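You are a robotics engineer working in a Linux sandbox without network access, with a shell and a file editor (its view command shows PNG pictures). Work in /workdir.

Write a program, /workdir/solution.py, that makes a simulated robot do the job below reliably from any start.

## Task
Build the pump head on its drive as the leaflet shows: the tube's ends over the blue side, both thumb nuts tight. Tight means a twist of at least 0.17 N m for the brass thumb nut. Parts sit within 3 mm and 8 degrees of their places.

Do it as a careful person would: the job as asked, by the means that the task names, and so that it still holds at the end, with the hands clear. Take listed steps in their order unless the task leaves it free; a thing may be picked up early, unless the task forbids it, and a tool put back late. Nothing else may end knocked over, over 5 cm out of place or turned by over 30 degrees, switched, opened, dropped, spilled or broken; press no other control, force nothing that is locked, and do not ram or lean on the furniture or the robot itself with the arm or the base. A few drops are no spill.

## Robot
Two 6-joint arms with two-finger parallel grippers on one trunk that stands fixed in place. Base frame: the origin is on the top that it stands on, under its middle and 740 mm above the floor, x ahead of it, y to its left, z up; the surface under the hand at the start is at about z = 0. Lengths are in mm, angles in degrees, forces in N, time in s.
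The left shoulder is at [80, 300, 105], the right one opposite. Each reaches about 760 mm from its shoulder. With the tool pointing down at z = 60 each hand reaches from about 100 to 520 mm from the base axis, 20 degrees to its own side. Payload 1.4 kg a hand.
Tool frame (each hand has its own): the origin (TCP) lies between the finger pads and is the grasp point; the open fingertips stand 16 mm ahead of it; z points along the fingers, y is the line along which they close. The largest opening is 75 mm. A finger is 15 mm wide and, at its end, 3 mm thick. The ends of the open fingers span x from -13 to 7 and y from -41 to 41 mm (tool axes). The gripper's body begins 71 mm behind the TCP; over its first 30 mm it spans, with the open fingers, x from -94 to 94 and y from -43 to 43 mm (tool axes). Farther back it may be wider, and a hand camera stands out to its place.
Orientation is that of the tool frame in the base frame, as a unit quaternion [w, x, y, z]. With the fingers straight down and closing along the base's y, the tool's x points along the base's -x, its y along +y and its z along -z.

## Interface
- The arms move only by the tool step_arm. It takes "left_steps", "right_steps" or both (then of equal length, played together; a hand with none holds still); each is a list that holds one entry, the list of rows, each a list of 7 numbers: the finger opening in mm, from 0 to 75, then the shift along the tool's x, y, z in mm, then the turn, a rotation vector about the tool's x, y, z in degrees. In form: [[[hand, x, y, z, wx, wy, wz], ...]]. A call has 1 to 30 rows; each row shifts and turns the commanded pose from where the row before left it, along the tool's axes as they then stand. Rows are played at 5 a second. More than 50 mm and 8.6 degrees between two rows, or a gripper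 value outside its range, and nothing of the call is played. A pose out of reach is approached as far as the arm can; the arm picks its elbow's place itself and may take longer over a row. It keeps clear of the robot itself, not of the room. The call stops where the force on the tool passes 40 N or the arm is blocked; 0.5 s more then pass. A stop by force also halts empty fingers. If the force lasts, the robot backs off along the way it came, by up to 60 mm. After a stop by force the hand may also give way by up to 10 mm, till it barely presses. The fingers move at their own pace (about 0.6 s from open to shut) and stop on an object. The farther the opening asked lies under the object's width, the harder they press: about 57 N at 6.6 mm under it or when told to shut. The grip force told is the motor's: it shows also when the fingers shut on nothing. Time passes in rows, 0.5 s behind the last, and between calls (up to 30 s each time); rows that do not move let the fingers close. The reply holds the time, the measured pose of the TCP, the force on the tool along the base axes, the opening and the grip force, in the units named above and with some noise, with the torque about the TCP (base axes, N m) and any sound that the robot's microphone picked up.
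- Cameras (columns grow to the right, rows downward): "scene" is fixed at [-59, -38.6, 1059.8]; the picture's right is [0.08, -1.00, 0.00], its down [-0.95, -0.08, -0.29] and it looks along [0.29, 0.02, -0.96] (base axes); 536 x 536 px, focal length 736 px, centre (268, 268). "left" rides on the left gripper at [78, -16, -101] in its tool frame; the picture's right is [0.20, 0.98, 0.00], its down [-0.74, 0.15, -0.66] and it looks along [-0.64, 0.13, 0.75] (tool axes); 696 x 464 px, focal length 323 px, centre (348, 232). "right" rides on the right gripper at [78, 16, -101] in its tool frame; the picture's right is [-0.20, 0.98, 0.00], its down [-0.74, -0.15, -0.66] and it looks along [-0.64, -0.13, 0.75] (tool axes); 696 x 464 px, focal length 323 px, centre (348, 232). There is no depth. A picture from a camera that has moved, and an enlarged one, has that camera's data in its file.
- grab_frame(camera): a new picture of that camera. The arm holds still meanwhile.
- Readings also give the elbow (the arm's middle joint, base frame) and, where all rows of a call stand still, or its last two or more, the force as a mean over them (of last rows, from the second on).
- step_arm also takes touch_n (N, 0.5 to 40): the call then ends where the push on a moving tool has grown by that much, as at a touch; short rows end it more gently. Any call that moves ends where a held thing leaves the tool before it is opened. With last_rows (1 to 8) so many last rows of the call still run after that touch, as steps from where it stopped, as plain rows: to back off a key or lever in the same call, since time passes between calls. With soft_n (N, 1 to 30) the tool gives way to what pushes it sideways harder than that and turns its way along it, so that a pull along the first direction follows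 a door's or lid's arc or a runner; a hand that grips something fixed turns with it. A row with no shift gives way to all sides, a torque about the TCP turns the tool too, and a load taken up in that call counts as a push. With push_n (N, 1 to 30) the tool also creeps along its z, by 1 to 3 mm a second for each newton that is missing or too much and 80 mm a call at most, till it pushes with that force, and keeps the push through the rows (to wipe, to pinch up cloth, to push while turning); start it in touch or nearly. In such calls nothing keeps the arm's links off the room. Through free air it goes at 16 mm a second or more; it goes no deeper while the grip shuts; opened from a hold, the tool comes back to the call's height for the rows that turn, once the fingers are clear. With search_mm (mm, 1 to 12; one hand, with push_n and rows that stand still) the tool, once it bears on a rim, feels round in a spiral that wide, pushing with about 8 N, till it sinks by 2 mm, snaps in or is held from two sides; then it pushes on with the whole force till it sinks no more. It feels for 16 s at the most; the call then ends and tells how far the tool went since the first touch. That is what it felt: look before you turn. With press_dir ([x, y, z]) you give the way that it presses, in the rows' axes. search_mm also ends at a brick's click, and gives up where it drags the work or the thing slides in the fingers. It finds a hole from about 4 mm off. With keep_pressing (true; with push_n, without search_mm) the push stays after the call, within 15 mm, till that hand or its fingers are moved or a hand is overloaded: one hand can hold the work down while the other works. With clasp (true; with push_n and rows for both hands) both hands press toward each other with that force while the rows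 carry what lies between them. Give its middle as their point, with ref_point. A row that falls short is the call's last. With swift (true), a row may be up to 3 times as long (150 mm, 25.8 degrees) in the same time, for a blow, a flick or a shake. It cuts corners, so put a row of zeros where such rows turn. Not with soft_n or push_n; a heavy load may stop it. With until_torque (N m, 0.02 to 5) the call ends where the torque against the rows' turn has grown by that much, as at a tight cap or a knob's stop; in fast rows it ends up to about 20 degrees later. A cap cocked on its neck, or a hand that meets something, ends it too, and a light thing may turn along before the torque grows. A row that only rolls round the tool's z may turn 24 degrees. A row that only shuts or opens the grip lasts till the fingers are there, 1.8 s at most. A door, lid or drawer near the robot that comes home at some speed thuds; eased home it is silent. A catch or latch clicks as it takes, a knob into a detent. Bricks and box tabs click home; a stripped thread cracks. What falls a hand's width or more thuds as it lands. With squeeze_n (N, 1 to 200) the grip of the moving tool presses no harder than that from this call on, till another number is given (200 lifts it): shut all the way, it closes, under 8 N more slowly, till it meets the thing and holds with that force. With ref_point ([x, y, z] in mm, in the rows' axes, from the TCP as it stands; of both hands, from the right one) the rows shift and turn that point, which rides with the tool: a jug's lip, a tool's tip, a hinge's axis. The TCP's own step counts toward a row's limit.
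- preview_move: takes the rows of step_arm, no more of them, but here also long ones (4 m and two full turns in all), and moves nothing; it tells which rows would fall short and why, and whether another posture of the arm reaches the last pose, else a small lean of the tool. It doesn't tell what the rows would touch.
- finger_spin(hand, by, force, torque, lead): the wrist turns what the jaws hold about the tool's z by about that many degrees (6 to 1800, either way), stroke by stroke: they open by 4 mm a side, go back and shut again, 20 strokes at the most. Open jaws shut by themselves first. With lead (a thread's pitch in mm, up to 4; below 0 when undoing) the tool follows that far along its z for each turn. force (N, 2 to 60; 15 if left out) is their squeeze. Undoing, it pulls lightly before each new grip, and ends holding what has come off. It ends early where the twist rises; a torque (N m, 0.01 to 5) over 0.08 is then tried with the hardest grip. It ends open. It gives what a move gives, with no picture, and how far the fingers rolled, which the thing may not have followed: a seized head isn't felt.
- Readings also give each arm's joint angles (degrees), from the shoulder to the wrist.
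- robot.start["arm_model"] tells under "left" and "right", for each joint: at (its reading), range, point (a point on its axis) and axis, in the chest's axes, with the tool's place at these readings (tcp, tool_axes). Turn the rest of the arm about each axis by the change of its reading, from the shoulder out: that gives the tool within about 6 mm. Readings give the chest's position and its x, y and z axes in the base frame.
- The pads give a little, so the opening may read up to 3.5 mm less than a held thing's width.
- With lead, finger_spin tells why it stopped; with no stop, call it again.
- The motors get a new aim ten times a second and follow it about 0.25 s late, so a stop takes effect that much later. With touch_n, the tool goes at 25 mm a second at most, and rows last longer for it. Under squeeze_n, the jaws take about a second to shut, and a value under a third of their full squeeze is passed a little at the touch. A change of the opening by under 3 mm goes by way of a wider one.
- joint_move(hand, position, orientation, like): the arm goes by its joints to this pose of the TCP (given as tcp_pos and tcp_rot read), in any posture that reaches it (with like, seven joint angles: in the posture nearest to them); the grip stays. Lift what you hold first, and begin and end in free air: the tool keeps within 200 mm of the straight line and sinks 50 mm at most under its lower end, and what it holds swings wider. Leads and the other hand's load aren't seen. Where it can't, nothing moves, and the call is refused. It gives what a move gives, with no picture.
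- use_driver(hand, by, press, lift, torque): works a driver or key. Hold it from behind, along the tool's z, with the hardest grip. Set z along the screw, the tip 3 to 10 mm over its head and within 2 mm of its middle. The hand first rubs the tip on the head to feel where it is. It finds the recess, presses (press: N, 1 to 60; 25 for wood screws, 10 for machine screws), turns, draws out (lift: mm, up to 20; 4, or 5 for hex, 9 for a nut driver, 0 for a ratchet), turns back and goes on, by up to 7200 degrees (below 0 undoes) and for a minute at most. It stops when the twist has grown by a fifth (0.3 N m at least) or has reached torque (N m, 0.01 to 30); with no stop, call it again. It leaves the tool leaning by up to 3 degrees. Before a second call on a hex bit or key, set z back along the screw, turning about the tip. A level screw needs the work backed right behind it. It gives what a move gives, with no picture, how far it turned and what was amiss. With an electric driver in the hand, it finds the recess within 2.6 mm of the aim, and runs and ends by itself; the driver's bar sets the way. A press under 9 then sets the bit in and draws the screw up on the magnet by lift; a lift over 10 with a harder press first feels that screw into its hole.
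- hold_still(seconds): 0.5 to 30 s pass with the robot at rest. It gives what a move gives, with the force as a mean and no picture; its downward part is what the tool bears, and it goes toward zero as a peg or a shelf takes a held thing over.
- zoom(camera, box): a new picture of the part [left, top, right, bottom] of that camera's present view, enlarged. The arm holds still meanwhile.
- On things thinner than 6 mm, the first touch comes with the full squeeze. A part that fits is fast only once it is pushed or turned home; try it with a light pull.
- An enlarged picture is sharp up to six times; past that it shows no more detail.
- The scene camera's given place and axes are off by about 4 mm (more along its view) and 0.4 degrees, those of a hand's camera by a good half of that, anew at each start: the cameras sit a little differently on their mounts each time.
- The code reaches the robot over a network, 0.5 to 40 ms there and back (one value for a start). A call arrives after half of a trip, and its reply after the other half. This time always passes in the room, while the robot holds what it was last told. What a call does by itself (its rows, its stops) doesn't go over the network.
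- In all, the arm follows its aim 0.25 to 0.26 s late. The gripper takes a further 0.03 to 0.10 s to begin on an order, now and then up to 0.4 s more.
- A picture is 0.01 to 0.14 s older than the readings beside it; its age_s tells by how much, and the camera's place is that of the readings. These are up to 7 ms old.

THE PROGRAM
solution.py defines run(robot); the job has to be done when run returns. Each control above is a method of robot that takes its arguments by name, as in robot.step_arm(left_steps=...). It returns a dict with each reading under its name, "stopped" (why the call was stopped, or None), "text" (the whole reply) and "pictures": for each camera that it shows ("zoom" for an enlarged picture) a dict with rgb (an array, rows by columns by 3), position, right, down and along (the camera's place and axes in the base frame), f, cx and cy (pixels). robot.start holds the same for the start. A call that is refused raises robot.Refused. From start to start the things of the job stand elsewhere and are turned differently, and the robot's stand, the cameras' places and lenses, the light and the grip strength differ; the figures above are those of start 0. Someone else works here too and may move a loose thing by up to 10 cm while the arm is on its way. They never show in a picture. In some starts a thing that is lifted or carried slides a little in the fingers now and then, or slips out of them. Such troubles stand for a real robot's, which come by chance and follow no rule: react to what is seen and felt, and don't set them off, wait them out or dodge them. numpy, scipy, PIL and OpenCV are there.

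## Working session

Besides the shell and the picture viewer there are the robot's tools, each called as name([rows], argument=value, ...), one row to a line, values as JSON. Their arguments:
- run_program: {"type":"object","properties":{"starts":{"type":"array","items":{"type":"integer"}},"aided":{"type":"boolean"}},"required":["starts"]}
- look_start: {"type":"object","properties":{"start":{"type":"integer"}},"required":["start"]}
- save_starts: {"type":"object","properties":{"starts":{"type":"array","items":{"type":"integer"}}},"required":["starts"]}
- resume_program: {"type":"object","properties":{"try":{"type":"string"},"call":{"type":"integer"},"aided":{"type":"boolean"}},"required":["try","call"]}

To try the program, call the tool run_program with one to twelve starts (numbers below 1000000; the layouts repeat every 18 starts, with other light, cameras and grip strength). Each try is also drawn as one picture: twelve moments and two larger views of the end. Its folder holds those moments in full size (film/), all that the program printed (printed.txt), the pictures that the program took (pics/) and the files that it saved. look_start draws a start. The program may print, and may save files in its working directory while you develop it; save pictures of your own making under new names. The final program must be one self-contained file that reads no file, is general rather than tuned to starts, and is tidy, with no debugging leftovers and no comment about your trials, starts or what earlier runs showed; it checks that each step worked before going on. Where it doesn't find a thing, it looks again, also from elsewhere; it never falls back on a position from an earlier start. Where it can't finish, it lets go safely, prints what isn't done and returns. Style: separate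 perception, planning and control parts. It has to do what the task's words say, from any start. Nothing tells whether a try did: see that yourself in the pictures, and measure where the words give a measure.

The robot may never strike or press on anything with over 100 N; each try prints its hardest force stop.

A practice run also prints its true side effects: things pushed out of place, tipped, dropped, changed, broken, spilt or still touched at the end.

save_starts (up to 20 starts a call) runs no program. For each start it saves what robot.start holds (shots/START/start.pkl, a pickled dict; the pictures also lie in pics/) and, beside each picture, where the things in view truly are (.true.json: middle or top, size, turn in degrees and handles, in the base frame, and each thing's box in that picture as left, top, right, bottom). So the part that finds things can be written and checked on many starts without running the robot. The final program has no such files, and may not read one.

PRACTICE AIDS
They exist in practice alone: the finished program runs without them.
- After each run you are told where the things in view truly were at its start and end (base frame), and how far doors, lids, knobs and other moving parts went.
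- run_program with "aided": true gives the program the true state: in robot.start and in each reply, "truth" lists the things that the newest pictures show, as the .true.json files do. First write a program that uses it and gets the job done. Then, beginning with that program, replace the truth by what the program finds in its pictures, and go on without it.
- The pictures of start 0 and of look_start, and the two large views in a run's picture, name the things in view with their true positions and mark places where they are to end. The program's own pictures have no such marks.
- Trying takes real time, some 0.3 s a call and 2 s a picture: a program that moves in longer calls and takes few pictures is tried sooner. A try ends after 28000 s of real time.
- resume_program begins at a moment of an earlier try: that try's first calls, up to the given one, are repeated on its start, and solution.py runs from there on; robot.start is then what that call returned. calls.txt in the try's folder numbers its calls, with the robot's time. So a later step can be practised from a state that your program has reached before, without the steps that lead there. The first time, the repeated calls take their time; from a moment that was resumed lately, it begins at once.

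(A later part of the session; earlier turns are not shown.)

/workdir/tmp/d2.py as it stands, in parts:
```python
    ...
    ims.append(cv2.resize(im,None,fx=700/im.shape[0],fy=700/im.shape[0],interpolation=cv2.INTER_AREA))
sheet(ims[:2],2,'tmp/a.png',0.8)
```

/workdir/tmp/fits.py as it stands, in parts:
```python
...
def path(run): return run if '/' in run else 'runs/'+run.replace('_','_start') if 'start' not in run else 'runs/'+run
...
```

run_program(starts=[150,151,152,153,154,155,156,157,158,159,160,161], aided=false)

```text
start 150: the program ran to its end; ended at 1049 s after 622 calls; force stops 0; side effects: none; picture: runs/041_start150/film.png
truly, at the start (base frame, mm): spare pump drive middle [169.0, 106.0, 53.0], turned -172.0 degrees; pump rotor middle [474.0, 327.0, 16.0], turned -71.0 degrees; pump roller middle [205.0, 213.0, 8.0], turned 141.0 degrees; pump roller middle [450.0, 250.0, 8.0], turned -178.0 degrees; pump roller middle [443.0, 99.0, 8.0], turned 34.0 degrees; roller keeper disc middle [351.0, 281.0, 18.0], turned -117.0 degrees; tube track middle [299.0, -230.0, 23.0], turned 175.0 degrees; pump head cover middle [211.0, -355.0, 12.0], turned -159.0 degrees; brass thumb nut middle [333.0, 172.0, 8.0], turned 130.0 degrees; brass thumb nut middle [364.0, 70.0, 8.0], turned -145.0 degrees; rotor parts board middle [325.0, 332.0, 8.0], turned -97.0 degrees; pump housing board middle [323.0, -196.0, 8.0], turned -93.0 degrees; white spill cloth middle [339.0, 558.0, 18.0], its own corners [[412.0, 577.0, 3.0], [294.0, 517.0, 3.0], [215.0, 623.0, 3.0], [455.0, 621.0, 3.0]], 45% lying open; yellow spill cloth middle [526.0, 534.0, 21.0], its own corners [[548.0, 569.0, 3.0], [513.0, 638.0, 14.0], [442.0, 504.0, 3.0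], [577.0, 412.0, 3.0]], 36% lying open; pump leaflet middle [619.0, 97.0, 133.0], turned -89.0 degrees
truly, at the end (base frame, mm): spare pump drive middle [169.0, 107.0, 53.0], turned -172.0 degrees; pump rotor middle [169.0, 107.0, 74.0], turned -172.0 degrees; roller keeper disc middle [169.0, 108.0, 86.0], turned 69.0 degrees; tube track middle [168.0, 113.0, 75.0], turned -172.0 degrees; pump head cover middle [169.0, 107.0, 103.0], turned 8.0 degrees; brass thumb nut middle [222.0, 115.0, 104.0], turned 110.0 degrees; brass thumb nut middle [115.0, 99.0, 104.0], turned -148.0 degrees; rotor parts board middle [325.0, 332.0, 8.0], turned -97.0 degrees; pump housing board middle [323.0, -196.0, 8.0], turned -93.0 degrees; yellow spill cloth middle [526.0, 534.0, 21.0], its own corners [[548.0, 569.0, 3.0], [513.0, 638.0, 14.0], [442.0, 504.0, 3.0], [577.0, 412.0, 3.0]], 36% lying open

start 151: the program ran to its end; ended at 1276 s after 733 calls; force stops 0; side effects: none; picture: runs/041_start151/film.png
truly, at the start (base frame, mm): spare pump drive middle [333.0, 182.0, 53.0], turned -123.0 degrees; pump rotor middle [180.0, 198.0, 16.0], turned -174.0 degrees; pump roller middle [460.0, 205.0, 8.0], turned 6.0 degrees; pump roller middle [154.0, 374.0, 8.0], turned -63.0 degrees; pump roller middle [174.0, 451.0, 8.0], turned 144.0 degrees; roller keeper disc middle [367.0, 369.0, 18.0], turned -110.0 degrees; tube track middle [285.0, -217.0, 17.0], turned -125.0 degrees; pump head cover middle [476.0, -129.0, 21.0], turned -14.0 degrees; brass thumb nut middle [138.0, -109.0, 8.0], turned -19.0 degrees; rotor parts board middle [335.0, 417.0, 8.0], turned -90.0 degrees; pump leaflet middle [624.0, 166.0, 133.0], turned -92.0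 degrees; pump housing board middle [336.0, -65.0, 8.0], turned -104.0 degrees; yellow spill cloth middle [526.0, 634.0, 21.0], its own corners [[548.0, 669.0, 3.0], [513.0, 738.0, 14.0], [442.0, 604.0, 3.0], [577.0, 512.0, 3.0]], 36% lying open; white spill cloth middle [339.0, 658.0, 18.0], its own corners [[412.0, 677.0, 3.0], [294.0, 617.0, 3.0], [215.0, 723.0, 3.0], [455.0, 721.0, 3.0]], 45% lying open
truly, at the end (base frame, mm): spare pump drive middle [333.0, 183.0, 53.0], turned -123.0 degrees; pump rotor middle [333.0, 183.0, 74.0], turned 117.0 degrees; pump roller middle [334.0, 201.0, 74.0], turned -55.0 degrees; pump roller middle [316.0, 175.0, 74.0], turned 150.0 degrees; roller keeper disc middle [332.0, 183.0, 86.0], turned -3.0 degrees; tube track middle [327.0, 186.0, 75.0], turned -123.0 degrees; pump head cover middle [333.0, 182.0, 103.0], turned -123.0 degrees; brass thumb nut middle [304.0, 137.0, 104.0], turned -94.0 degrees; brass thumb nut middle [362.0, 228.0, 104.0], turned 116.0 degrees; rotor parts board middle [335.0, 417.0, 8.0], turned -90.0 degrees; pump housing board middle [336.0, -64.0, 8.0], turned -104.0 degrees; white spill cloth middle [339.0, 658.0, 18.0], its own corners [[412.0, 677.0, 3.0], [294.0, 617.0, 3.0], [215.0, 723.0, 3.0], [455.0, 721.0, 3.0]], 45% lying open; pump leaflet middle [624.0, 166.0, 133.0], turned -92.0 degrees
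truly, parts that move: white sample box right front ear turns from 90 (shut) to 0 (open) degrees: -0 at the start, -0 to -0 on the way, -0 at the end; white sample box right side turns from 90 (shut) to 0 (open) degrees: 0 at the start, 0 to 0 on the way, 0 at the end; white sample box front wall turns from 90 (shut) to 0 (open) degrees: -0 at the start, -0 to -0 on the way, -0 at the end; white sample box wall top turns from 90 (shut) to 0 (open) degrees: -0 at the start, -0 to -0 on the way, -0 at the end; white sample box inner wall turns from 90 (shut) to 0 (open) degrees: -0 at the start, -0 to -0 on the way, -0 at the end; white sample box lid flap turns from 90 (shut) to 0 (open) degrees: 0 at the start, 0 to 0 on the way, 0 at the end; white sample box lid turns from 90 (shut) to 0 (open) degrees: 0 at the start, 0 to 0 on the way, 0 at the end; white sample box right lid wing turns from 90 (shut) to 0 (open) degrees: 0 at the start, 0 to 0 on the way, 0 at the end
Setback: the track is not where it was.

start 152: the program ran to its end; ended at 1097 s after 666 calls; force stops 0; side effects: none; picture: runs/041_start152/film.png
truly, at the start (base frame, mm): spare pump drive middle [292.0, -133.0, 53.0], turned -172.0 degrees; pump rotor middle [191.0, 138.0, 19.0], turned 22.0 degrees; pump roller middle [117.0, 159.0, 8.0], turned 130.0 degrees; pump roller middle [433.0, 150.0, 8.0], turned 107.0 degrees; pump roller middle [321.0, -11.0, 8.0], turned -122.0 degrees; roller keeper disc middle [323.0, 121.0, 18.0], turned -114.0 degrees; tube track middle [181.0, -519.0, 17.0], turned 152.0 degrees; pump head cover middle [427.0, -354.0, 24.0], turned 23.0 degrees; brass thumb nut middle [380.0, -10.0, 8.0], turned -128.0 degrees; brass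 thumb nut middle [139.0, -232.0, 8.0], turned 151.0 degrees; yellow spill cloth middle [476.0, 384.0, 21.0], its own corners [[498.0, 419.0, 3.0], [463.0, 488.0, 14.0], [392.0, 354.0, 3.0], [527.0, 262.0, 3.0]], 36% lying open; pump housing board middle [299.0, -350.0, 8.0], turned -84.0 degrees; white spill cloth middle [289.0, 408.0, 18.0], its own corners [[362.0, 427.0, 3.0], [244.0, 367.0, 3.0], [165.0, 473.0, 3.0], [405.0, 471.0, 3.0]], 45% lying open; rotor parts board middle [295.0, 171.0, 8.0], turned -94.0 degrees; pump leaflet middle [564.0, -59.0, 133.0], turned -88.0 degrees
truly, at the end (base frame, mm): spare pump drive middle [291.0, -133.0, 53.0], turned -173.0 degrees; pump rotor middle [291.0, -132.0, 74.0], turned -53.0 degrees; pump roller middle [293.0, -150.0, 74.0], turned 46.0 degrees; pump roller middle [274.0, -126.0, 74.0], turned 109.0 degrees; roller keeper disc middle [291.0, -132.0, 86.0], turned 67.0 degrees; tube track middle [290.0, -126.0, 75.0], turned -173.0 degrees; pump head cover middle [292.0, -133.0, 103.0], turned 7.0 degrees; brass thumb nut middle [345.0, -126.0, 104.0], turned -98.0 degrees; brass thumb nut middle [238.0, -140.0, 104.0], turned -169.0 degrees; white spill cloth middle [289.0, 408.0, 18.0], its own corners [[362.0, 427.0, 3.0], [244.0, 367.0, 3.0], [165.0, 473.0, 3.0], [405.0, 471.0, 3.0]], 45% lying open; pump housing board middle [299.0, -350.0, 8.0], turned -84.0 degrees; rotor parts board middle [295.0, 171.0, 8.0], turned -94.0 degrees; yellow spill cloth middle [476.0, 384.0, 21.0], its own corners [[498.0, 419.0, 3.0], [463.0, 488.0, 14.0], [392.0, 354.0, 3.0], [527.0, 262.0, 3.0]], 36% lying open; pump leaflet middle [564.0, -59.0, 133.0], turned -88.0 degrees
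Setback: the roller is not where it was.

start 153: the program ran to its end; ended at 1096 s after 684 calls; force stops 0; side effects: none; picture: runs/041_start153/film.png
truly, at the start (base frame, mm): spare pump drive middle [231.0, -32.0, 53.0], turned 179.0 degrees; pump rotor middle [202.0, 285.0, 19.0], turned 94.0 degrees; pump roller middle [457.0, 63.0, 8.0], turned 101.0 degrees; pump roller middle [446.0, -61.0, 8.0], turned -110.0 degrees; pump roller middle [368.0, 32.0, 8.0], turned -135.0 degrees; roller keeper disc middle [346.0, 161.0, 18.0], turned -107.0 degrees; tube track middle [213.0, -467.0, 17.0], turned -45.0 degrees; pump head cover middle [442.0, -353.0, 23.0], turned 17.0 degrees; brass thumb nut middle [227.0, -144.0, 8.0], turned 141.0 degrees; brass thumb nut middle [362.0, -22.0, 8.0], turned 173.0 degrees; pump housing board middle [343.0, -293.0, 8.0], turned -87.0 degrees; rotor parts board middle [311.0, 207.0, 8.0], turned -87.0 degrees; white spill cloth middle [339.0, 458.0, 18.0], its own corners [[412.0, 477.0, 3.0], [294.0, 417.0, 3.0], [215.0, 523.0, 3.0], [455.0, 521.0, 3.0]], 45% lying open; yellow spill cloth middle [526.0, 434.0, 21.0], its own corners [[548.0, 469.0, 3.0], [513.0, 538.0, 14.0], [442.0, 404.0, 3.0], [577.0, 312.0, 3.0]], 36% lying open; pump leaflet middle [615.0, -21.0, 133.0], turned -87.0 degrees
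truly, at the end (base frame, mm): spare pump drive middle [230.0, -32.0, 53.0], turned 180.0 degrees; pump rotor middle [230.0, -32.0, 74.0], turned 60.0 degrees; pump roller middle [231.0, -50.0, 74.0], turned 91.0 degrees; pump roller middle [246.0, -23.0, 74.0], turned -154.0 degrees; pump roller middle [215.0, -23.0, 74.0], turned -153.0 degrees; roller keeper disc middle [230.0, -32.0, 86.0], turned -60.0 degrees; tube track middle [230.0, -26.0, 75.0], turned 180.0 degrees; pump head cover middle [231.0, -33.0, 103.0], turned 180.0 degrees; brass thumb nut middle [176.0, -32.0, 104.0], turned 131.0 degrees; brass thumb nut middle [284.0, -33.0, 104.0], turned -150.0 degrees; pump housing board middle [343.0, -293.0, 8.0], turned -87.0 degrees; rotor parts board middle [311.0, 207.0, 8.0], turned -87.0 degrees; white spill cloth middle [339.0, 458.0, 18.0], its own corners [[412.0, 477.0, 3.0], [294.0, 417.0, 3.0], [215.0, 523.0, 3.0], [455.0, 521.0, 3.0]], 45% lying open; yellow spill cloth middle [526.0, 434.0, 21.0], its own corners [[548.0, 469.0, 3.0], [513.0, 538.0, 14.0], [442.0, 404.0, 3.0], [577.0, 312.0, 3.0]], 36% lying open
Setback: the nut is not where it was.

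start 154: the program ran to its end; ended at 1154 s after 693 calls; force stops 0; side effects: none; picture: runs/041_start154/film.png
truly, at the start (base frame, mm): spare pump drive middle [439.0, 74.0, 53.0], turned -91.0 degrees; pump rotor middle [325.0, 339.0, 27.0], turned -143.0 degrees; pump roller middle [262.0, 98.0, 8.0], turned -161.0 degrees; pump roller middle [73.0, 85.0, 8.0], turned -42.0 degrees; pump roller middle [362.0, -69.0, 8.0], turned -8.0 degrees; roller keeper disc middle [352.0, 226.0, 18.0], turned -109.0 degrees; tube track middle [120.0, -87.0, 17.0], turned 83.0 degrees; pump head cover middle [190.0, -395.0, 12.0], turned 178.0 degrees; brass thumb nut middle [308.0, -141.0, 14.0], turned 167.0 degrees; brass thumb nut middle [233.0, 2.0, 8.0], turned 0.0 degrees; rotor parts board middle [319.0, 273.0, 8.0], turned -89.0 degrees; pump housing board middle [335.0, -233.0, 8.0], turned -90.0 degrees; white spill cloth middle [339.0, 508.0, 18.0], its own corners [[412.0, 527.0, 3.0], [294.0, 467.0, 3.0], [215.0, 573.0, 3.0], [455.0, 571.0, 3.0]], 45% lying open; yellow spill cloth middle [526.0, 484.0, 21.0], its own corners [[548.0, 519.0, 3.0], [513.0, 588.0, 14.0], [442.0, 454.0, 3.0], [577.0, 362.0, 3.0]], 36% lying open; pump leaflet middle [622.0, 26.0, 133.0], turned -91.0 degrees
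truly, at the end (base frame, mm): spare pump drive middle [439.0, 74.0, 53.0], turned -91.0 degrees; pump rotor middle [440.0, 74.0, 74.0], turned 150.0 degrees; roller keeper disc middle [440.0, 74.0, 86.0], turned 30.0 degrees; tube track middle [433.0, 74.0, 75.0], turned -91.0 degrees; pump head cover middle [440.0, 74.0, 103.0], turned -91.0 degrees; brass thumb nut middle [439.0, 20.0, 104.0], turned -109.0 degrees; brass thumb nut middle [440.0, 128.0, 104.0], turned 42.0 degrees; rotor parts board middle [319.0, 273.0, 8.0], turned -89.0 degrees; pump housing board middle [335.0, -233.0, 8.0], turned -90.0 degrees; white spill cloth middle [339.0, 508.0, 18.0], its own corners [[412.0, 527.0, 3.0], [294.0, 467.0, 3.0], [215.0, 573.0, 3.0], [455.0, 571.0, 3.0]], 45% lying open; yellow spill cloth middle [526.0, 484.0, 21.0], its own corners [[548.0, 519.0, 3.0], [513.0, 588.0, 14.0], [442.0, 454.0, 3.0], [577.0, 362.0, 3.0]], 36% lying open
Setback: the roller is not where it was.

start 155: the program ran to its end; ended at 978 s after 592 calls; force stops 0; side effects: none; picture: runs/041_start155/film.png
truly, at the start (base frame, mm): spare pump drive middle [217.0, -3.0, 53.0], turned 174.0 degrees; pump rotor middle [414.0, 304.0, 20.0], turned -95.0 degrees; pump roller middle [457.0, 73.0, 8.0], turned -7.0 degrees; pump roller middle [353.0, 66.0, 8.0], turned -173.0 degrees; pump roller middle [282.0, 278.0, 14.0], turned 69.0 degrees; roller keeper disc middle [380.0, 157.0, 18.0], turned -116.0 degrees; tube track middle [258.0, -199.0, 21.0], turned -45.0 degrees; pump head cover middle [208.0, -413.0, 17.0], turned 147.0 degrees; brass thumb nut middle [429.0, -117.0, 8.0], turned 72.0 degrees; brass thumb nut middle [335.0, -397.0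, 14.0], turned -11.0 degrees; pump housing board middle [332.0, -302.0, 8.0], turned -87.0 degrees; rotor parts board middle [353.0, 208.0, 8.0], turned -96.0 degrees; white spill cloth middle [339.0, 458.0, 18.0], its own corners [[412.0, 477.0, 3.0], [294.0, 417.0, 3.0], [215.0, 523.0, 3.0], [455.0, 521.0, 3.0]], 45% lying open; yellow spill cloth middle [526.0, 434.0, 21.0], its own corners [[548.0, 469.0, 3.0], [513.0, 538.0, 14.0], [442.0, 404.0, 3.0], [577.0, 312.0, 3.0]], 36% lying open; pump leaflet middle [619.0, -15.0, 133.0], turned -92.0 degrees
truly, at the end (base frame, mm): spare pump drive middle [217.0, -3.0, 53.0], turned 174.0 degrees; pump rotor middle [218.0, -3.0, 74.0], turned 174.0 degrees; pump roller middle [234.0, 4.0, 74.0], turned 94.0 degrees; roller keeper disc middle [218.0, -3.0, 86.0], turned 174.0 degrees; tube track middle [218.0, 3.0, 75.0], turned 174.0 degrees; pump head cover middle [217.0, -4.0, 103.0], turned 174.0 degrees; brass thumb nut middle [271.0, -9.0, 104.0], turned 145.0 degrees; brass thumb nut middle [163.0, 2.0, 104.0], turned 83.0 degrees; pump housing board middle [332.0, -302.0, 8.0], turned -87.0 degrees; white spill cloth middle [339.0, 458.0, 18.0], its own corners [[412.0, 477.0, 3.0], [294.0, 417.0, 3.0], [215.0, 523.0, 3.0], [455.0, 521.0, 3.0]], 45% lying open; rotor parts board middle [350.0, 207.0, 8.0], turned -94.0 degrees; yellow spill cloth middle [526.0, 434.0, 21.0], its own corners [[548.0, 469.0, 3.0], [513.0, 538.0, 14.0], [442.0, 404.0, 3.0], [577.0, 312.0, 3.0]], 36% lying open

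start 156: the program ran to its end; ended at 1157 s after 656 calls; force stops 0; side effects: none; picture: runs/041_start156/film.png
truly, at the start (base frame, mm): spare pump drive middle [391.0, 39.0, 53.0], turned 23.0 degrees; pump rotor middle [314.0, 424.0, 20.0], turned 96.0 degrees; pump roller middle [406.0, 184.0, 8.0], turned 101.0 degrees; pump roller middle [135.0, 207.0, 8.0], turned -8.0 degrees; pump roller middle [180.0, 147.0, 8.0], turned -111.0 degrees; roller keeper disc middle [367.0, 269.0, 18.0], turned -110.0 degrees; tube track middle [194.0, -212.0, 22.0], turned 177.0 degrees; pump head cover middle [182.0, 45.0, 12.0], turned 104.0 degrees; brass thumb nut middle [264.0, 158.0, 8.0], turned -67.0 degrees; brass thumb nut middle [204.0, -352.0, 8.0], turned 54.0 degrees; rotor parts board middle [335.0, 317.0, 8.0], turned -90.0 degrees; pump housing board middle [319.0, -191.0, 8.0], turned -94.0 degrees; white spill cloth middle [339.0, 558.0, 18.0], its own corners [[412.0, 577.0, 3.0], [294.0, 517.0, 3.0], [215.0, 623.0, 3.0], [455.0, 621.0, 3.0]], 45% lying open; yellow spill cloth middle [526.0, 534.0, 21.0], its own corners [[548.0, 569.0, 3.0], [513.0, 638.0, 14.0], [442.0, 504.0, 3.0], [577.0, 412.0, 3.0]], 36% lying open; pump leaflet middle [624.0, 97.0, 133.0], turned -91.0 degrees
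truly, at the end (base frame, mm): spare pump drive middle [393.0, 40.0, 53.0], turned 21.0 degrees; pump rotor middle [393.0, 39.0, 74.0], turned 21.0 degrees; pump roller middle [387.0, 56.0, 74.0], turned 10.0 degrees; roller keeper disc middle [393.0, 39.0, 86.0], turned -99.0 degrees; tube track middle [395.0, 34.0, 75.0], turned 21.0 degrees; pump head cover middle [393.0, 40.0, 103.0], turned 21.0 degrees; brass thumb nut middle [342.0, 21.0, 104.0], turned -55.0 degrees; brass thumb nut middle [443.0, 59.0, 104.0], turned -118.0 degrees; rotor parts board middle [336.0, 317.0, 8.0], turned -90.0 degrees; pump housing board middle [319.0, -191.0, 8.0], turned -94.0 degrees; yellow spill cloth middle [526.0, 534.0, 21.0], its own corners [[548.0, 569.0, 3.0], [513.0, 638.0, 14.0], [442.0, 504.0, 3.0], [577.0, 412.0, 3.0]], 36% lying open

start 157: the program ran to its end; ended at 1068 s after 652 calls; force stops 0; side effects: none; picture: runs/041_start157/film.png
truly, at the start (base frame, mm): spare pump drive middle [325.0, 136.0, 53.0], turned -161.0 degrees; pump rotor middle [178.0, 220.0, 16.0], turned -60.0 degrees; pump roller middle [451.0, 265.0, 8.0], turned 172.0 degrees; pump roller middle [379.0, 278.0, 8.0], turned 92.0 degrees; pump roller middle [209.0, 358.0, 8.0], turned 151.0 degrees; roller keeper disc middle [367.0, 369.0, 18.0], turned -110.0 degrees; tube track middle [177.0, -60.0, 21.0], turned -115.0 degrees; pump head cover middle [400.0, -107.0, 28.0], turned 162.0 degrees; brass thumb nut middle [459.0, 70.0, 8.0], turned -130.0 degrees; brass thumb nut middle [126.0, 145.0, 8.0], turned 36.0 degrees; rotor parts board middle [335.0, 417.0, 8.0], turned -90.0 degrees; pump leaflet middle [620.0, 195.0, 133.0], turned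 -93.0 degrees; pump housing board middle [318.0, -76.0, 8.0], turned -94.0 degrees; yellow spill cloth middle [526.0, 634.0, 21.0], its own corners [[548.0, 669.0, 3.0], [513.0, 738.0, 14.0], [442.0, 604.0, 3.0], [577.0, 512.0, 3.0]], 36% lying open; white spill cloth middle [339.0, 658.0, 18.0], its own corners [[412.0, 677.0, 3.0], [294.0, 617.0, 3.0], [215.0, 723.0, 3.0], [455.0, 721.0, 3.0]], 45% lying open
truly, at the end (base frame, mm): spare pump drive middle [325.0, 137.0, 53.0], turned -161.0 degrees; pump rotor middle [325.0, 137.0, 74.0], turned -41.0 degrees; pump roller middle [308.0, 140.0, 74.0], turned 130.0 degrees; pump roller middle [331.0, 120.0, 74.0], turned 46.0 degrees; pump roller middle [337.0, 150.0, 74.0], turned 40.0 degrees; roller keeper disc middle [325.0, 137.0, 86.0], turned -41.0 degrees; tube track middle [322.0, 143.0, 75.0], turned -161.0 degrees; pump head cover middle [325.0, 137.0, 103.0], turned -161.0 degrees; brass thumb nut middle [274.0, 119.0, 104.0], turned -73.0 degrees; brass thumb nut middle [376.0, 154.0, 104.0], turned 98.0 degrees; rotor parts board middle [335.0, 417.0, 8.0], turned -90.0 degrees; pump housing board middle [318.0, -76.0, 8.0], turned -94.0 degrees; white spill cloth middle [339.0, 658.0, 18.0], its own corners [[412.0, 677.0, 3.0], [294.0, 617.0, 3.0], [215.0, 723.0, 3.0], [455.0, 721.0, 3.0]], 45% lying open; pump leaflet middle [620.0, 195.0, 133.0], turned -93.0 degrees
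Setback: the left arm was stopped on its way: stopped in row 11 (left hand): the held thing left the tool; the commanded pose is now the measured one.

start 158: the program ran to its end; ended at 1074 s after 651 calls; force stops 0; side effects: none; picture: runs/041_start158/film.png
truly, at the start (base frame, mm): spare pump drive middle [318.0, -134.0, 53.0], turned -154.0 degrees; pump rotor middle [459.0, 5.0, 16.0], turned -54.0 degrees; pump roller middle [86.0, 164.0, 8.0], turned -68.0 degrees; pump roller middle [164.0, -148.0, 8.0], turned -13.0 degrees; pump roller middle [414.0, 145.0, 9.0], turned -91.0 degrees; roller keeper disc middle [348.0, 62.0, 18.0], turned -110.0 degrees; tube track middle [276.0, -404.0, 23.0], turned -90.0 degrees; pump head cover middle [443.0, -429.0, 28.0], turned -36.0 degrees; brass thumb nut middle [97.0, -519.0, 8.0], turned 28.0 degrees; brass thumb nut middle [475.0, -198.0, 8.0], turned -46.0 degrees; white spill cloth middle [339.0, 358.0, 18.0], its own corners [[412.0, 377.0, 3.0], [294.0, 317.0, 3.0], [215.0, 423.0, 3.0], [455.0, 421.0, 3.0]], 45% lying open; yellow spill cloth middle [526.0, 334.0, 21.0], its own corners [[548.0, 369.0, 3.0], [513.0, 438.0, 14.0], [442.0, 304.0, 3.0], [577.0, 212.0, 3.0]], 36% lying open; pump housing board middle [337.0, -404.0, 8.0], turned -90.0 degrees; rotor parts board middle [317.0, 110.0, 8.0], turned -90.0 degrees; pump leaflet middle [613.0, -93.0, 133.0], turned -89.0 degrees
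truly, at the end (base frame, mm): spare pump drive middle [318.0, -134.0, 53.0], turned -154.0 degrees; pump rotor middle [318.0, -134.0, 74.0], turned -154.0 degrees; pump roller middle [328.0, -119.0, 74.0], turned -21.0 degrees; pump roller middle [326.0, -150.0, 74.0], turned 148.0 degrees; roller keeper disc middle [318.0, -134.0, 86.0], turned -34.0 degrees; tube track middle [315.0, -128.0, 75.0], turned -154.0 degrees; pump head cover middle [318.0, -134.0, 103.0], turned 26.0 degrees; brass thumb nut middle [367.0, -111.0, 104.0], turned 154.0 degrees; brass thumb nut middle [269.0, -157.0, 104.0], turned -90.0 degrees; white spill cloth middle [339.0, 358.0, 18.0], its own corners [[412.0, 377.0, 3.0], [294.0, 317.0, 3.0], [215.0, 423.0, 3.0], [455.0, 421.0, 3.0]], 45% lying open; pump housing board middle [337.0, -404.0, 8.0], turned -90.0 degrees; rotor parts board middle [317.0, 110.0, 8.0], turned -90.0 degrees; yellow spill cloth middle [526.0, 334.0, 21.0], its own corners [[548.0, 369.0, 3.0], [513.0, 438.0, 14.0], [442.0, 304.0, 3.0], [577.0, 212.0, 3.0]], 36% lying open

start 159: the program ran to its end; ended at 1297 s after 778 calls; force stops 0; side effects: none; picture: runs/041_start159/film.png
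truly, at the start (base frame, mm): spare pump drive middle [202.0, -26.0, 53.0], turned 149.0 degrees; pump rotor middle [442.0, 77.0, 16.0], turned 171.0 degrees; pump roller middle [373.0, 303.0, 14.0], turned -121.0 degrees; pump roller middle [209.0, 111.0, 8.0], turned 108.0 degrees; pump roller middle [376.0, 359.0, 8.0], turned 101.0 degrees; roller keeper disc middle [367.0, 169.0, 18.0], turned -110.0 degrees; tube track middle [267.0, -294.0, 23.0], turned -88.0 degrees; pump head cover middle [390.0, -381.0, 20.0], turned -95.0 degrees; brass thumb nut middle [367.0, 21.0, 8.0], turned -155.0 degrees; brass thumb nut middle [394.0, -62.0, 8.0], turned 8.0 degrees; pump housing board middle [328.0, -291.0, 8.0], turned -88.0 degrees; rotor parts board middle [335.0, 217.0, 8.0], turned -90.0 degrees; white spill cloth middle [339.0, 458.0, 18.0], its own corners [[412.0, 477.0, 3.0], [294.0, 417.0, 3.0], [215.0, 523.0, 3.0], [455.0, 521.0, 3.0]], 45% lying open; yellow spill cloth middle [526.0, 434.0, 21.0], its own corners [[548.0, 469.0, 3.0], [513.0, 538.0, 14.0], [442.0, 404.0, 3.0], [577.0, 312.0, 3.0]], 36% lying open; pump leaflet middle [609.0, -19.0, 133.0], turned -86.0 degrees
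truly, at the end (base frame, mm): spare pump drive middle [202.0, -26.0, 53.0], turned 149.0 degrees; pump rotor middle [202.0, -26.0, 74.0], turned 152.0 degrees; pump roller middle [219.0, -25.0, 74.0], turned 171.0 degrees; pump roller middle [192.0, -11.0, 74.0], turned 61.0 degrees; roller keeper disc middle [202.0, -26.0, 86.0], turned -88.0 degrees; tube track middle [205.0, -21.0, 75.0], turned 149.0 degrees; pump head cover middle [202.0, -26.0, 103.0], turned -31.0 degrees; brass thumb nut middle [155.0, 1.0, 104.0], turned -109.0 degrees; brass thumb nut middle [248.0, -54.0, 104.0], turned 93.0 degrees; pump housing board middle [328.0, -291.0, 8.0], turned -88.0 degrees; white spill cloth middle [339.0, 458.0, 18.0], its own corners [[412.0, 477.0, 3.0], [294.0, 417.0, 3.0], [215.0, 523.0, 3.0], [455.0, 521.0, 3.0]], 45% lying open; rotor parts board middle [335.0, 217.0, 8.0], turned -90.0 degrees; yellow spill cloth middle [526.0, 434.0, 21.0], its own corners [[548.0, 469.0, 3.0], [513.0, 538.0, 14.0], [442.0, 404.0, 3.0], [577.0, 312.0, 3.0]], 36% lying open
Setback: the roller is not where it was.

start 160: the program ran to its end; ended at 1211 s after 757 calls; force stops 0; side effects: none; picture: runs/041_start160/film.png
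truly, at the start (base frame, mm): spare pump drive middle [347.0, -172.0, 53.0], turned 24.0 degrees; pump rotor middle [471.0, 15.0, 16.0], turned -65.0 degrees; pump roller middle [158.0, 56.0, 8.0], turned -106.0 degrees; pump roller middle [501.0, 176.0, 8.0], turned 72.0 degrees; pump roller middle [117.0, -101.0, 8.0], turned -140.0 degrees; roller keeper disc middle [367.0, 69.0, 18.0], turned -110.0 degrees; tube track middle [198.0, -492.0, 21.0], turned 132.0 degrees; pump head cover middle [452.0, -474.0, 21.0], turned 130.0 degrees; brass thumb nut middle [200.0, -81.0, 8.0], turned -13.0 degrees; brass thumb nut middle [345.0, -407.0, 14.0], turned 108.0 degrees; white spill cloth middle [339.0, 358.0, 18.0], its own corners [[412.0, 377.0, 3.0], [294.0, 317.0, 3.0], [215.0, 423.0, 3.0], [455.0, 421.0, 3.0]], 45% lying open; yellow spill cloth middle [526.0, 334.0, 21.0], its own corners [[548.0, 369.0, 3.0], [513.0, 438.0, 14.0], [442.0, 304.0, 3.0], [577.0, 212.0, 3.0]], 36% lying open; pump housing board middle [315.0, -402.0, 8.0], turned -92.0 degrees; rotor parts board middle [335.0, 117.0, 8.0], turned -90.0 degrees; pump leaflet middle [628.0, -109.0, 133.0], turned -92.0 degrees
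truly, at the end (base frame, mm): spare pump drive middle [346.0, -172.0, 53.0], turned 24.0 degrees; pump rotor middle [346.0, -173.0, 74.0], turned 146.0 degrees; pump roller middle [338.0, -157.0, 74.0], turned -117.0 degrees; pump roller middle [336.0, -187.0, 74.0], turned 128.0 degrees; pump roller middle [364.0, -174.0, 74.0], turned 131.0 degrees; roller keeper disc middle [347.0, -172.0, 86.0], turned 146.0 degrees; tube track middle [349.0, -178.0, 75.0], turned 24.0 degrees; pump head cover middle [347.0, -172.0, 103.0], turned 24.0 degrees; brass thumb nut middle [297.0, -194.0, 104.0], turned -8.0 degrees; brass thumb nut middle [396.0, -151.0, 104.0], turned -117.0 degrees; white spill cloth middle [339.0, 358.0, 18.0], its own corners [[412.0, 377.0, 3.0], [294.0, 317.0, 3.0], [215.0, 423.0, 3.0], [455.0, 421.0, 3.0]], 45% lying open; pump housing board middle [315.0, -402.0, 8.0], turned -92.0 degrees; rotor parts board middle [335.0, 117.0, 8.0], turned -90.0 degrees; yellow spill cloth middle [526.0, 334.0, 21.0], its own corners [[548.0, 369.0, 3.0], [513.0, 438.0, 14.0], [442.0, 304.0, 3.0], [577.0, 212.0, 3.0]], 36% lying open
Setback: the disc does not go onto its seat.

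start 161: the program ran to its end; ended at 1311 s after 938 calls; force stops 0; side effects: none; picture: runs/041_start161/film.png
truly, at the start (base frame, mm): spare pump drive middle [233.0, -216.0, 53.0], turned 166.0 degrees; pump rotor middle [289.0, 154.0, 22.0], turned -19.0 degrees; pump roller middle [148.0, -110.0, 8.0], turned -133.0 degrees; roller keeper disc middle [317.0, 19.0, 18.0], turned -110.0 degrees; tube track middle [369.0, -451.0, 23.0], turned 136.0 degrees; pump head cover middle [91.0, -460.0, 12.0], turned -111.0 degrees; brass thumb nut middle [368.0, -193.0, 8.0], turned 122.0 degrees; brass thumb nut middle [352.0, -336.0, 14.0], turned -172.0 degrees; yellow spill cloth middle [476.0, 284.0, 21.0], its own corners [[498.0, 319.0, 3.0], [463.0, 388.0, 14.0], [392.0, 254.0, 3.0], [527.0, 162.0, 3.0]], 36% lying open; white spill cloth middle [289.0, 308.0, 18.0], its own corners [[362.0, 327.0, 3.0], [244.0, 267.0, 3.0], [165.0, 373.0, 3.0], [405.0, 371.0, 3.0]], 45% lying open; pump housing board middle [291.0, -429.0, 8.0], turned -87.0 degrees; pump leaflet middle [582.0, -160.0, 133.0], turned -91.0 degrees; rotor parts board middle [285.0, 67.0, 8.0], turned -90.0 degrees; folded teal scrub top middle [119.0, 586.0, 29.0], turned -89.0 degrees
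truly, at the end (base frame, mm): spare pump drive middle [233.0, -216.0, 53.0], turned 166.0 degrees; pump rotor middle [233.0, -215.0, 74.0], turned -74.0 degrees; pump roller middle [251.0, -210.0, 74.0], turned -50.0 degrees; roller keeper disc middle [233.0, -215.0, 86.0], turned 46.0 degrees; tube track middle [235.0, -209.0, 75.0], turned 167.0 degrees; pump head cover middle [233.0, -215.0, 103.0], turned -13.0 degrees; brass thumb nut middle [286.0, -228.0, 104.0], turned 128.0 degrees; brass thumb nut middle [181.0, -203.0, 104.0], turned -95.0 degrees; white spill cloth middle [289.0, 308.0, 18.0], its own corners [[362.0, 327.0, 3.0], [244.0, 267.0, 3.0], [165.0, 373.0, 3.0], [405.0, 371.0, 3.0]], 45% lying open; pump housing board middle [293.0, -429.0, 8.0], turned -87.0 degrees; yellow spill cloth middle [476.0, 284.0, 21.0], its own corners [[498.0, 319.0, 3.0], [463.0, 388.0, 14.0], [392.0, 254.0, 3.0], [527.0, 162.0, 3.0]], 36% lying open; rotor parts board middle [285.0, 67.0, 8.0], turned -90.0 degrees; folded teal scrub top middle [119.0, 586.0, 29.0], turned -89.0 degrees; pump leaflet middle [582.0, -160.0, 133.0], turned -91.0 degrees
Setback: the rotor does not sit right.
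Setback: the rotor does not go onto its seat.
```

```bash
cd /workdir; cmp solution.py tmp/final_candidate.py && echo same; ls runs/041_start150 runs/041_start150/film; ls runs/041_start150/pics | wc -l; tail -25 runs/041_start150/calls.txt | cut -c1-260; for s in 150 151 152 153 154 155 156 157 158 159 160 161; do echo "== $s"; cat runs/041_start$s/printed.txt; done
```

```text
same
runs/041_start150:
calls.txt
film
film.png
pics
printed.txt
solution.py

runs/041_start150/film:
00_0s.png
01_71s.png
02_97s.png
03_138s.png
04_192s.png
05_242s.png
06_344s.png
07_425s.png
08_590s.png
09_812s.png
10_906s.png
11_1049s.png
364
598 1025.7 s step_arm
599 1025.8 s zoom
600 1025.8 s zoom
601 1027.5 s step_arm
602 1029.0 s step_arm
603 1030.2 s step_arm
604 1031.3 s step_arm
605 1032.8 s step_arm
606 1033.8 s step_arm
607 1033.8 s zoom
608 1033.9 s zoom
609 1035.5 s step_arm
610 1037.1 s step_arm
611 1038.4 s step_arm
612 1039.5 s step_arm
613 1040.6 s step_arm
614 1041.6 s step_arm
615 1041.6 s zoom
616 1041.7 s zoom
617 1043.3 s step_arm
618 1044.3 s step_arm
619 1045.2 s step_arm
620 1046.2 s step_arm
621 1047.1 s step_arm
622 1049.3 s step_arm
== 150
== 151
Setback: the track is not where it was.
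== 152
Setback: the roller is not where it was.
== 153
Setback: the nut is not where it was.
== 154
Setback: the roller is not where it was.
== 155
== 156
== 157
Setback: the left arm was stopped on its way: stopped in row 11 (left hand): the held thing left the tool; the commanded pose is now the measured one.
== 158
== 159
Setback: the roller is not where it was.
== 160
Setback: the disc does not go onto its seat.
== 161
Setback: the rotor does not sit right.
Setback: the rotor does not go onto its seat.
```

View /workdir/runs/041_start150/film.png

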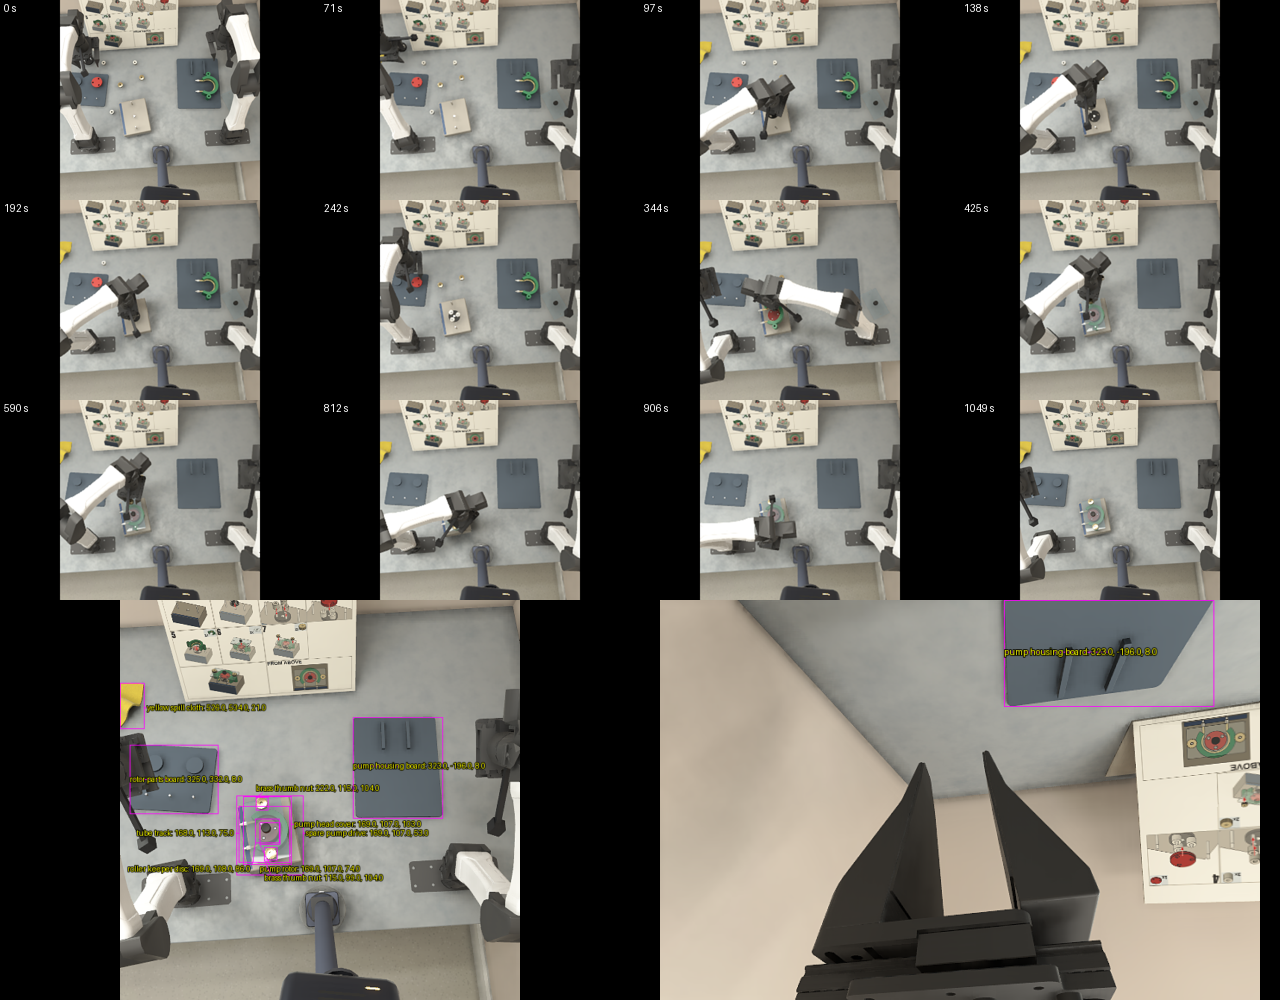

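```bash
cd /workdir; ls runs/041_start150/pics | head -12; cat runs/041_start150/pics/$(ls runs/041_start150/pics | grep json | tail -1)
cat > tmp/check_final.py <<'E'
import sys, glob, os, cv2, numpy as np
run=sys.argv[1]; starts=sys.argv[2:]
rows=[];ends=[]
for s in starts:
    fs=sorted(glob.glob(f'runs/{run}_start{s}/pics/*.png'), key=lambda f:int(os.path.basename(f).split('_')[0]))
    red=[]
    for f in fs:
        im=cv2.imread(f); h,w=im.shape[:2]; c=im[h//4:3*h//4,w//4:3*w//4].astype(int)
        red.append(((c[...,2]>1.7*c[...,1])&(c[...,2]>1.7*c[...,0])&(c[...,2]>90)).mean())
    k=next(i for i,r in enumerate(red) if r>0.3 and i>20)
    tiles=[]
    for i in (k-2,k-1):
        im=cv2.resize(cv2.imread(fs[i]),(240,200)); cv2.putText(im,f'{s} {os.path.basename(fs[i])[:-4]}',(2,12),0,0.45,(0,255,255),1); tiles.append(im)
    rows.append(np.hstack(tiles))
    im=cv2.resize(cv2.imread(fs[-2]),(360,280)); cv2.putText(im,f'{s}',(2,14),0,0.5,(0,255,255),1); ends.append(im)
cv2.imwrite('tmp/a.png',np.vstack([np.hstack(rows[i:i+3]) for i in range(0,len(rows),3)]))
cv2.imwrite('tmp/b.png',np.vstack([np.hstack(ends[i:i+4]) for i in range(0,len(ends),4)]))
E
python3 tmp/check_final.py 041 150 151 152 153 154 155 156 157 158 159 160 161
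```

```text
000_left.json
000_left.png
000_right.json
000_right.png
000_scene.json
000_scene.png
003_scene.json
003_scene.png
004_zoom.json
004_zoom.png
005_zoom.json
005_zoom.png
{"position": [141.9, 122.7, 217.4], "right": [0.0796, 0.9967, -0.0196], "down": [0.762, -0.0481, 0.6459], "along": [0.6427, -0.0664, -0.7632], "f": 1365.9, "cx": 358.6, "cy": 351.9, "age_s": 0.037}
```

View /workdir/tmp/a.png

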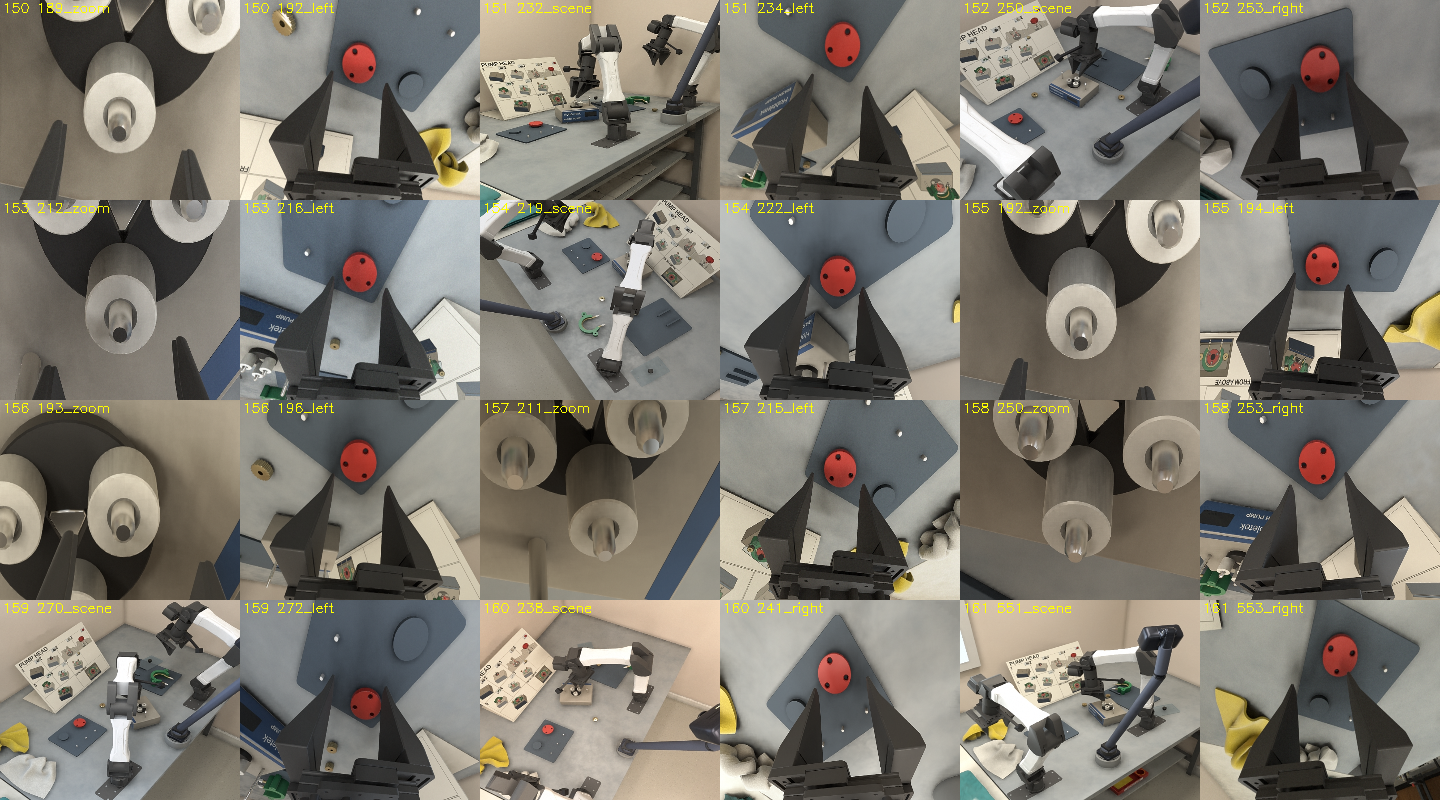

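View /workdir/tmp/b.png

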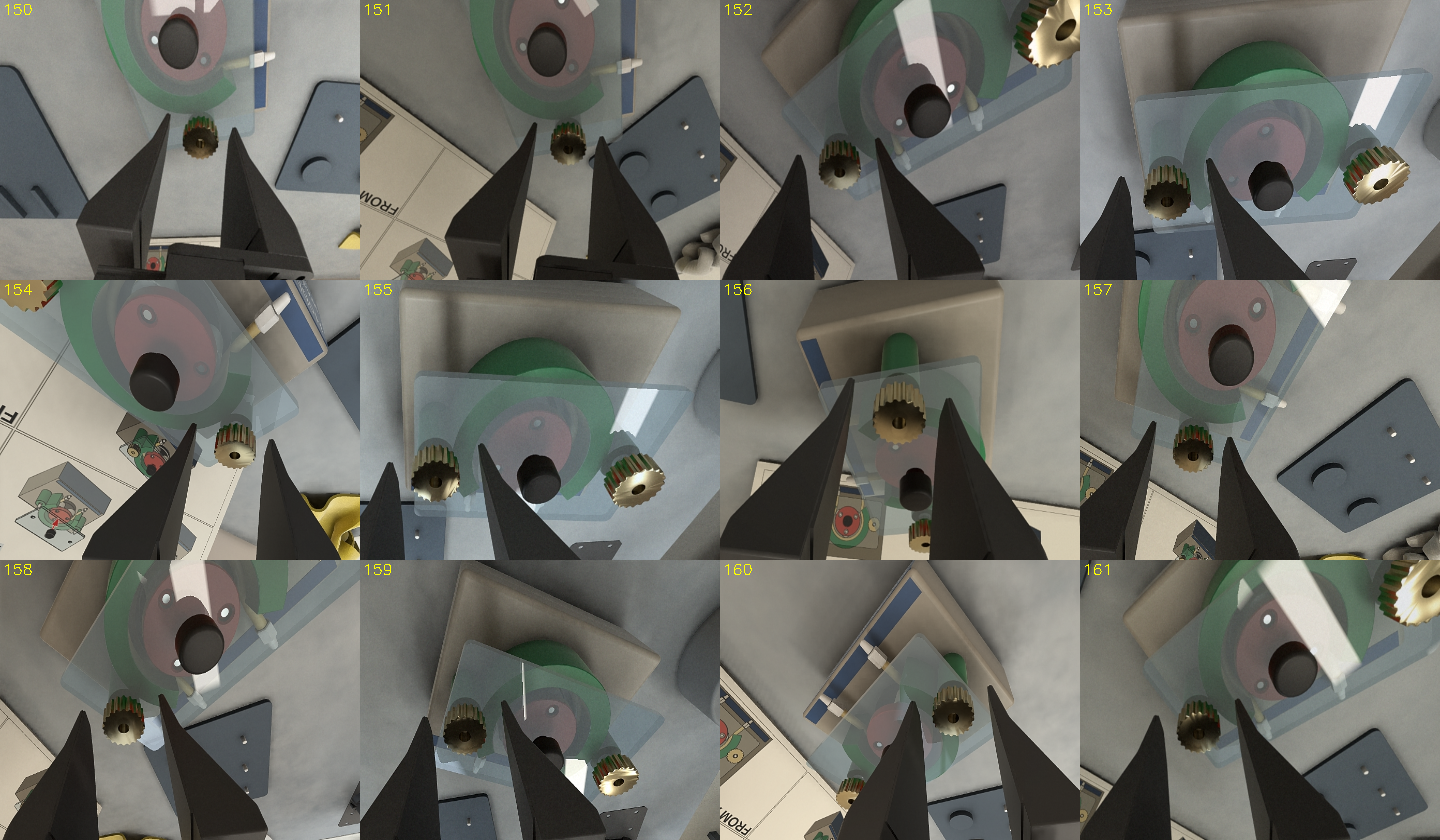

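```bash
cd /workdir; cat > tmp/check2.py <<'E'
import glob, os, cv2, numpy as np
def pics(s): return sorted(glob.glob(f'runs/041_start{s}/pics/*.png'), key=lambda f:int(os.path.basename(f).split('_')[0]))
def num(f): return int(os.path.basename(f).split('_')[0])
tiles=[]
for s,k in ((151,234),(152,253),(154,222),(159,272),(160,241),(161,553)):
    fs=[f for f in pics(s) if num(f)<k and 'zoom' in f][-2:]
    for f in fs:
        im=cv2.resize(cv2.imread(f),(340,280)); cv2.putText(im,f'{s} {os.path.basename(f)[:-4]}',(2,14),0,0.5,(0,255,255),1); tiles.append(im)
cv2.imwrite('tmp/a.png',np.vstack([np.hstack(tiles[i:i+4]) for i in range(0,12,4)]))
fs=[f for f in pics(161) if 'zoom' in f and num(f)<420]
print(len(fs))
fs=fs[20:][::max(1,(len(fs)-20)//48)][:56]
tiles=[]
for f in fs:
    im=cv2.resize(cv2.imread(f),(180,150)); cv2.putText(im,f'{num(f)}',(2,14),0,0.5,(0,255,255),1); tiles.append(im)
tiles+=[np.zeros_like(tiles[0])]*(-len(tiles)%8)
cv2.imwrite('tmp/b.png',np.vstack([np.hstack(tiles[i:i+8]) for i in range(0,len(tiles),8)]))
E
python3 tmp/check2.py
```

```text
153
```

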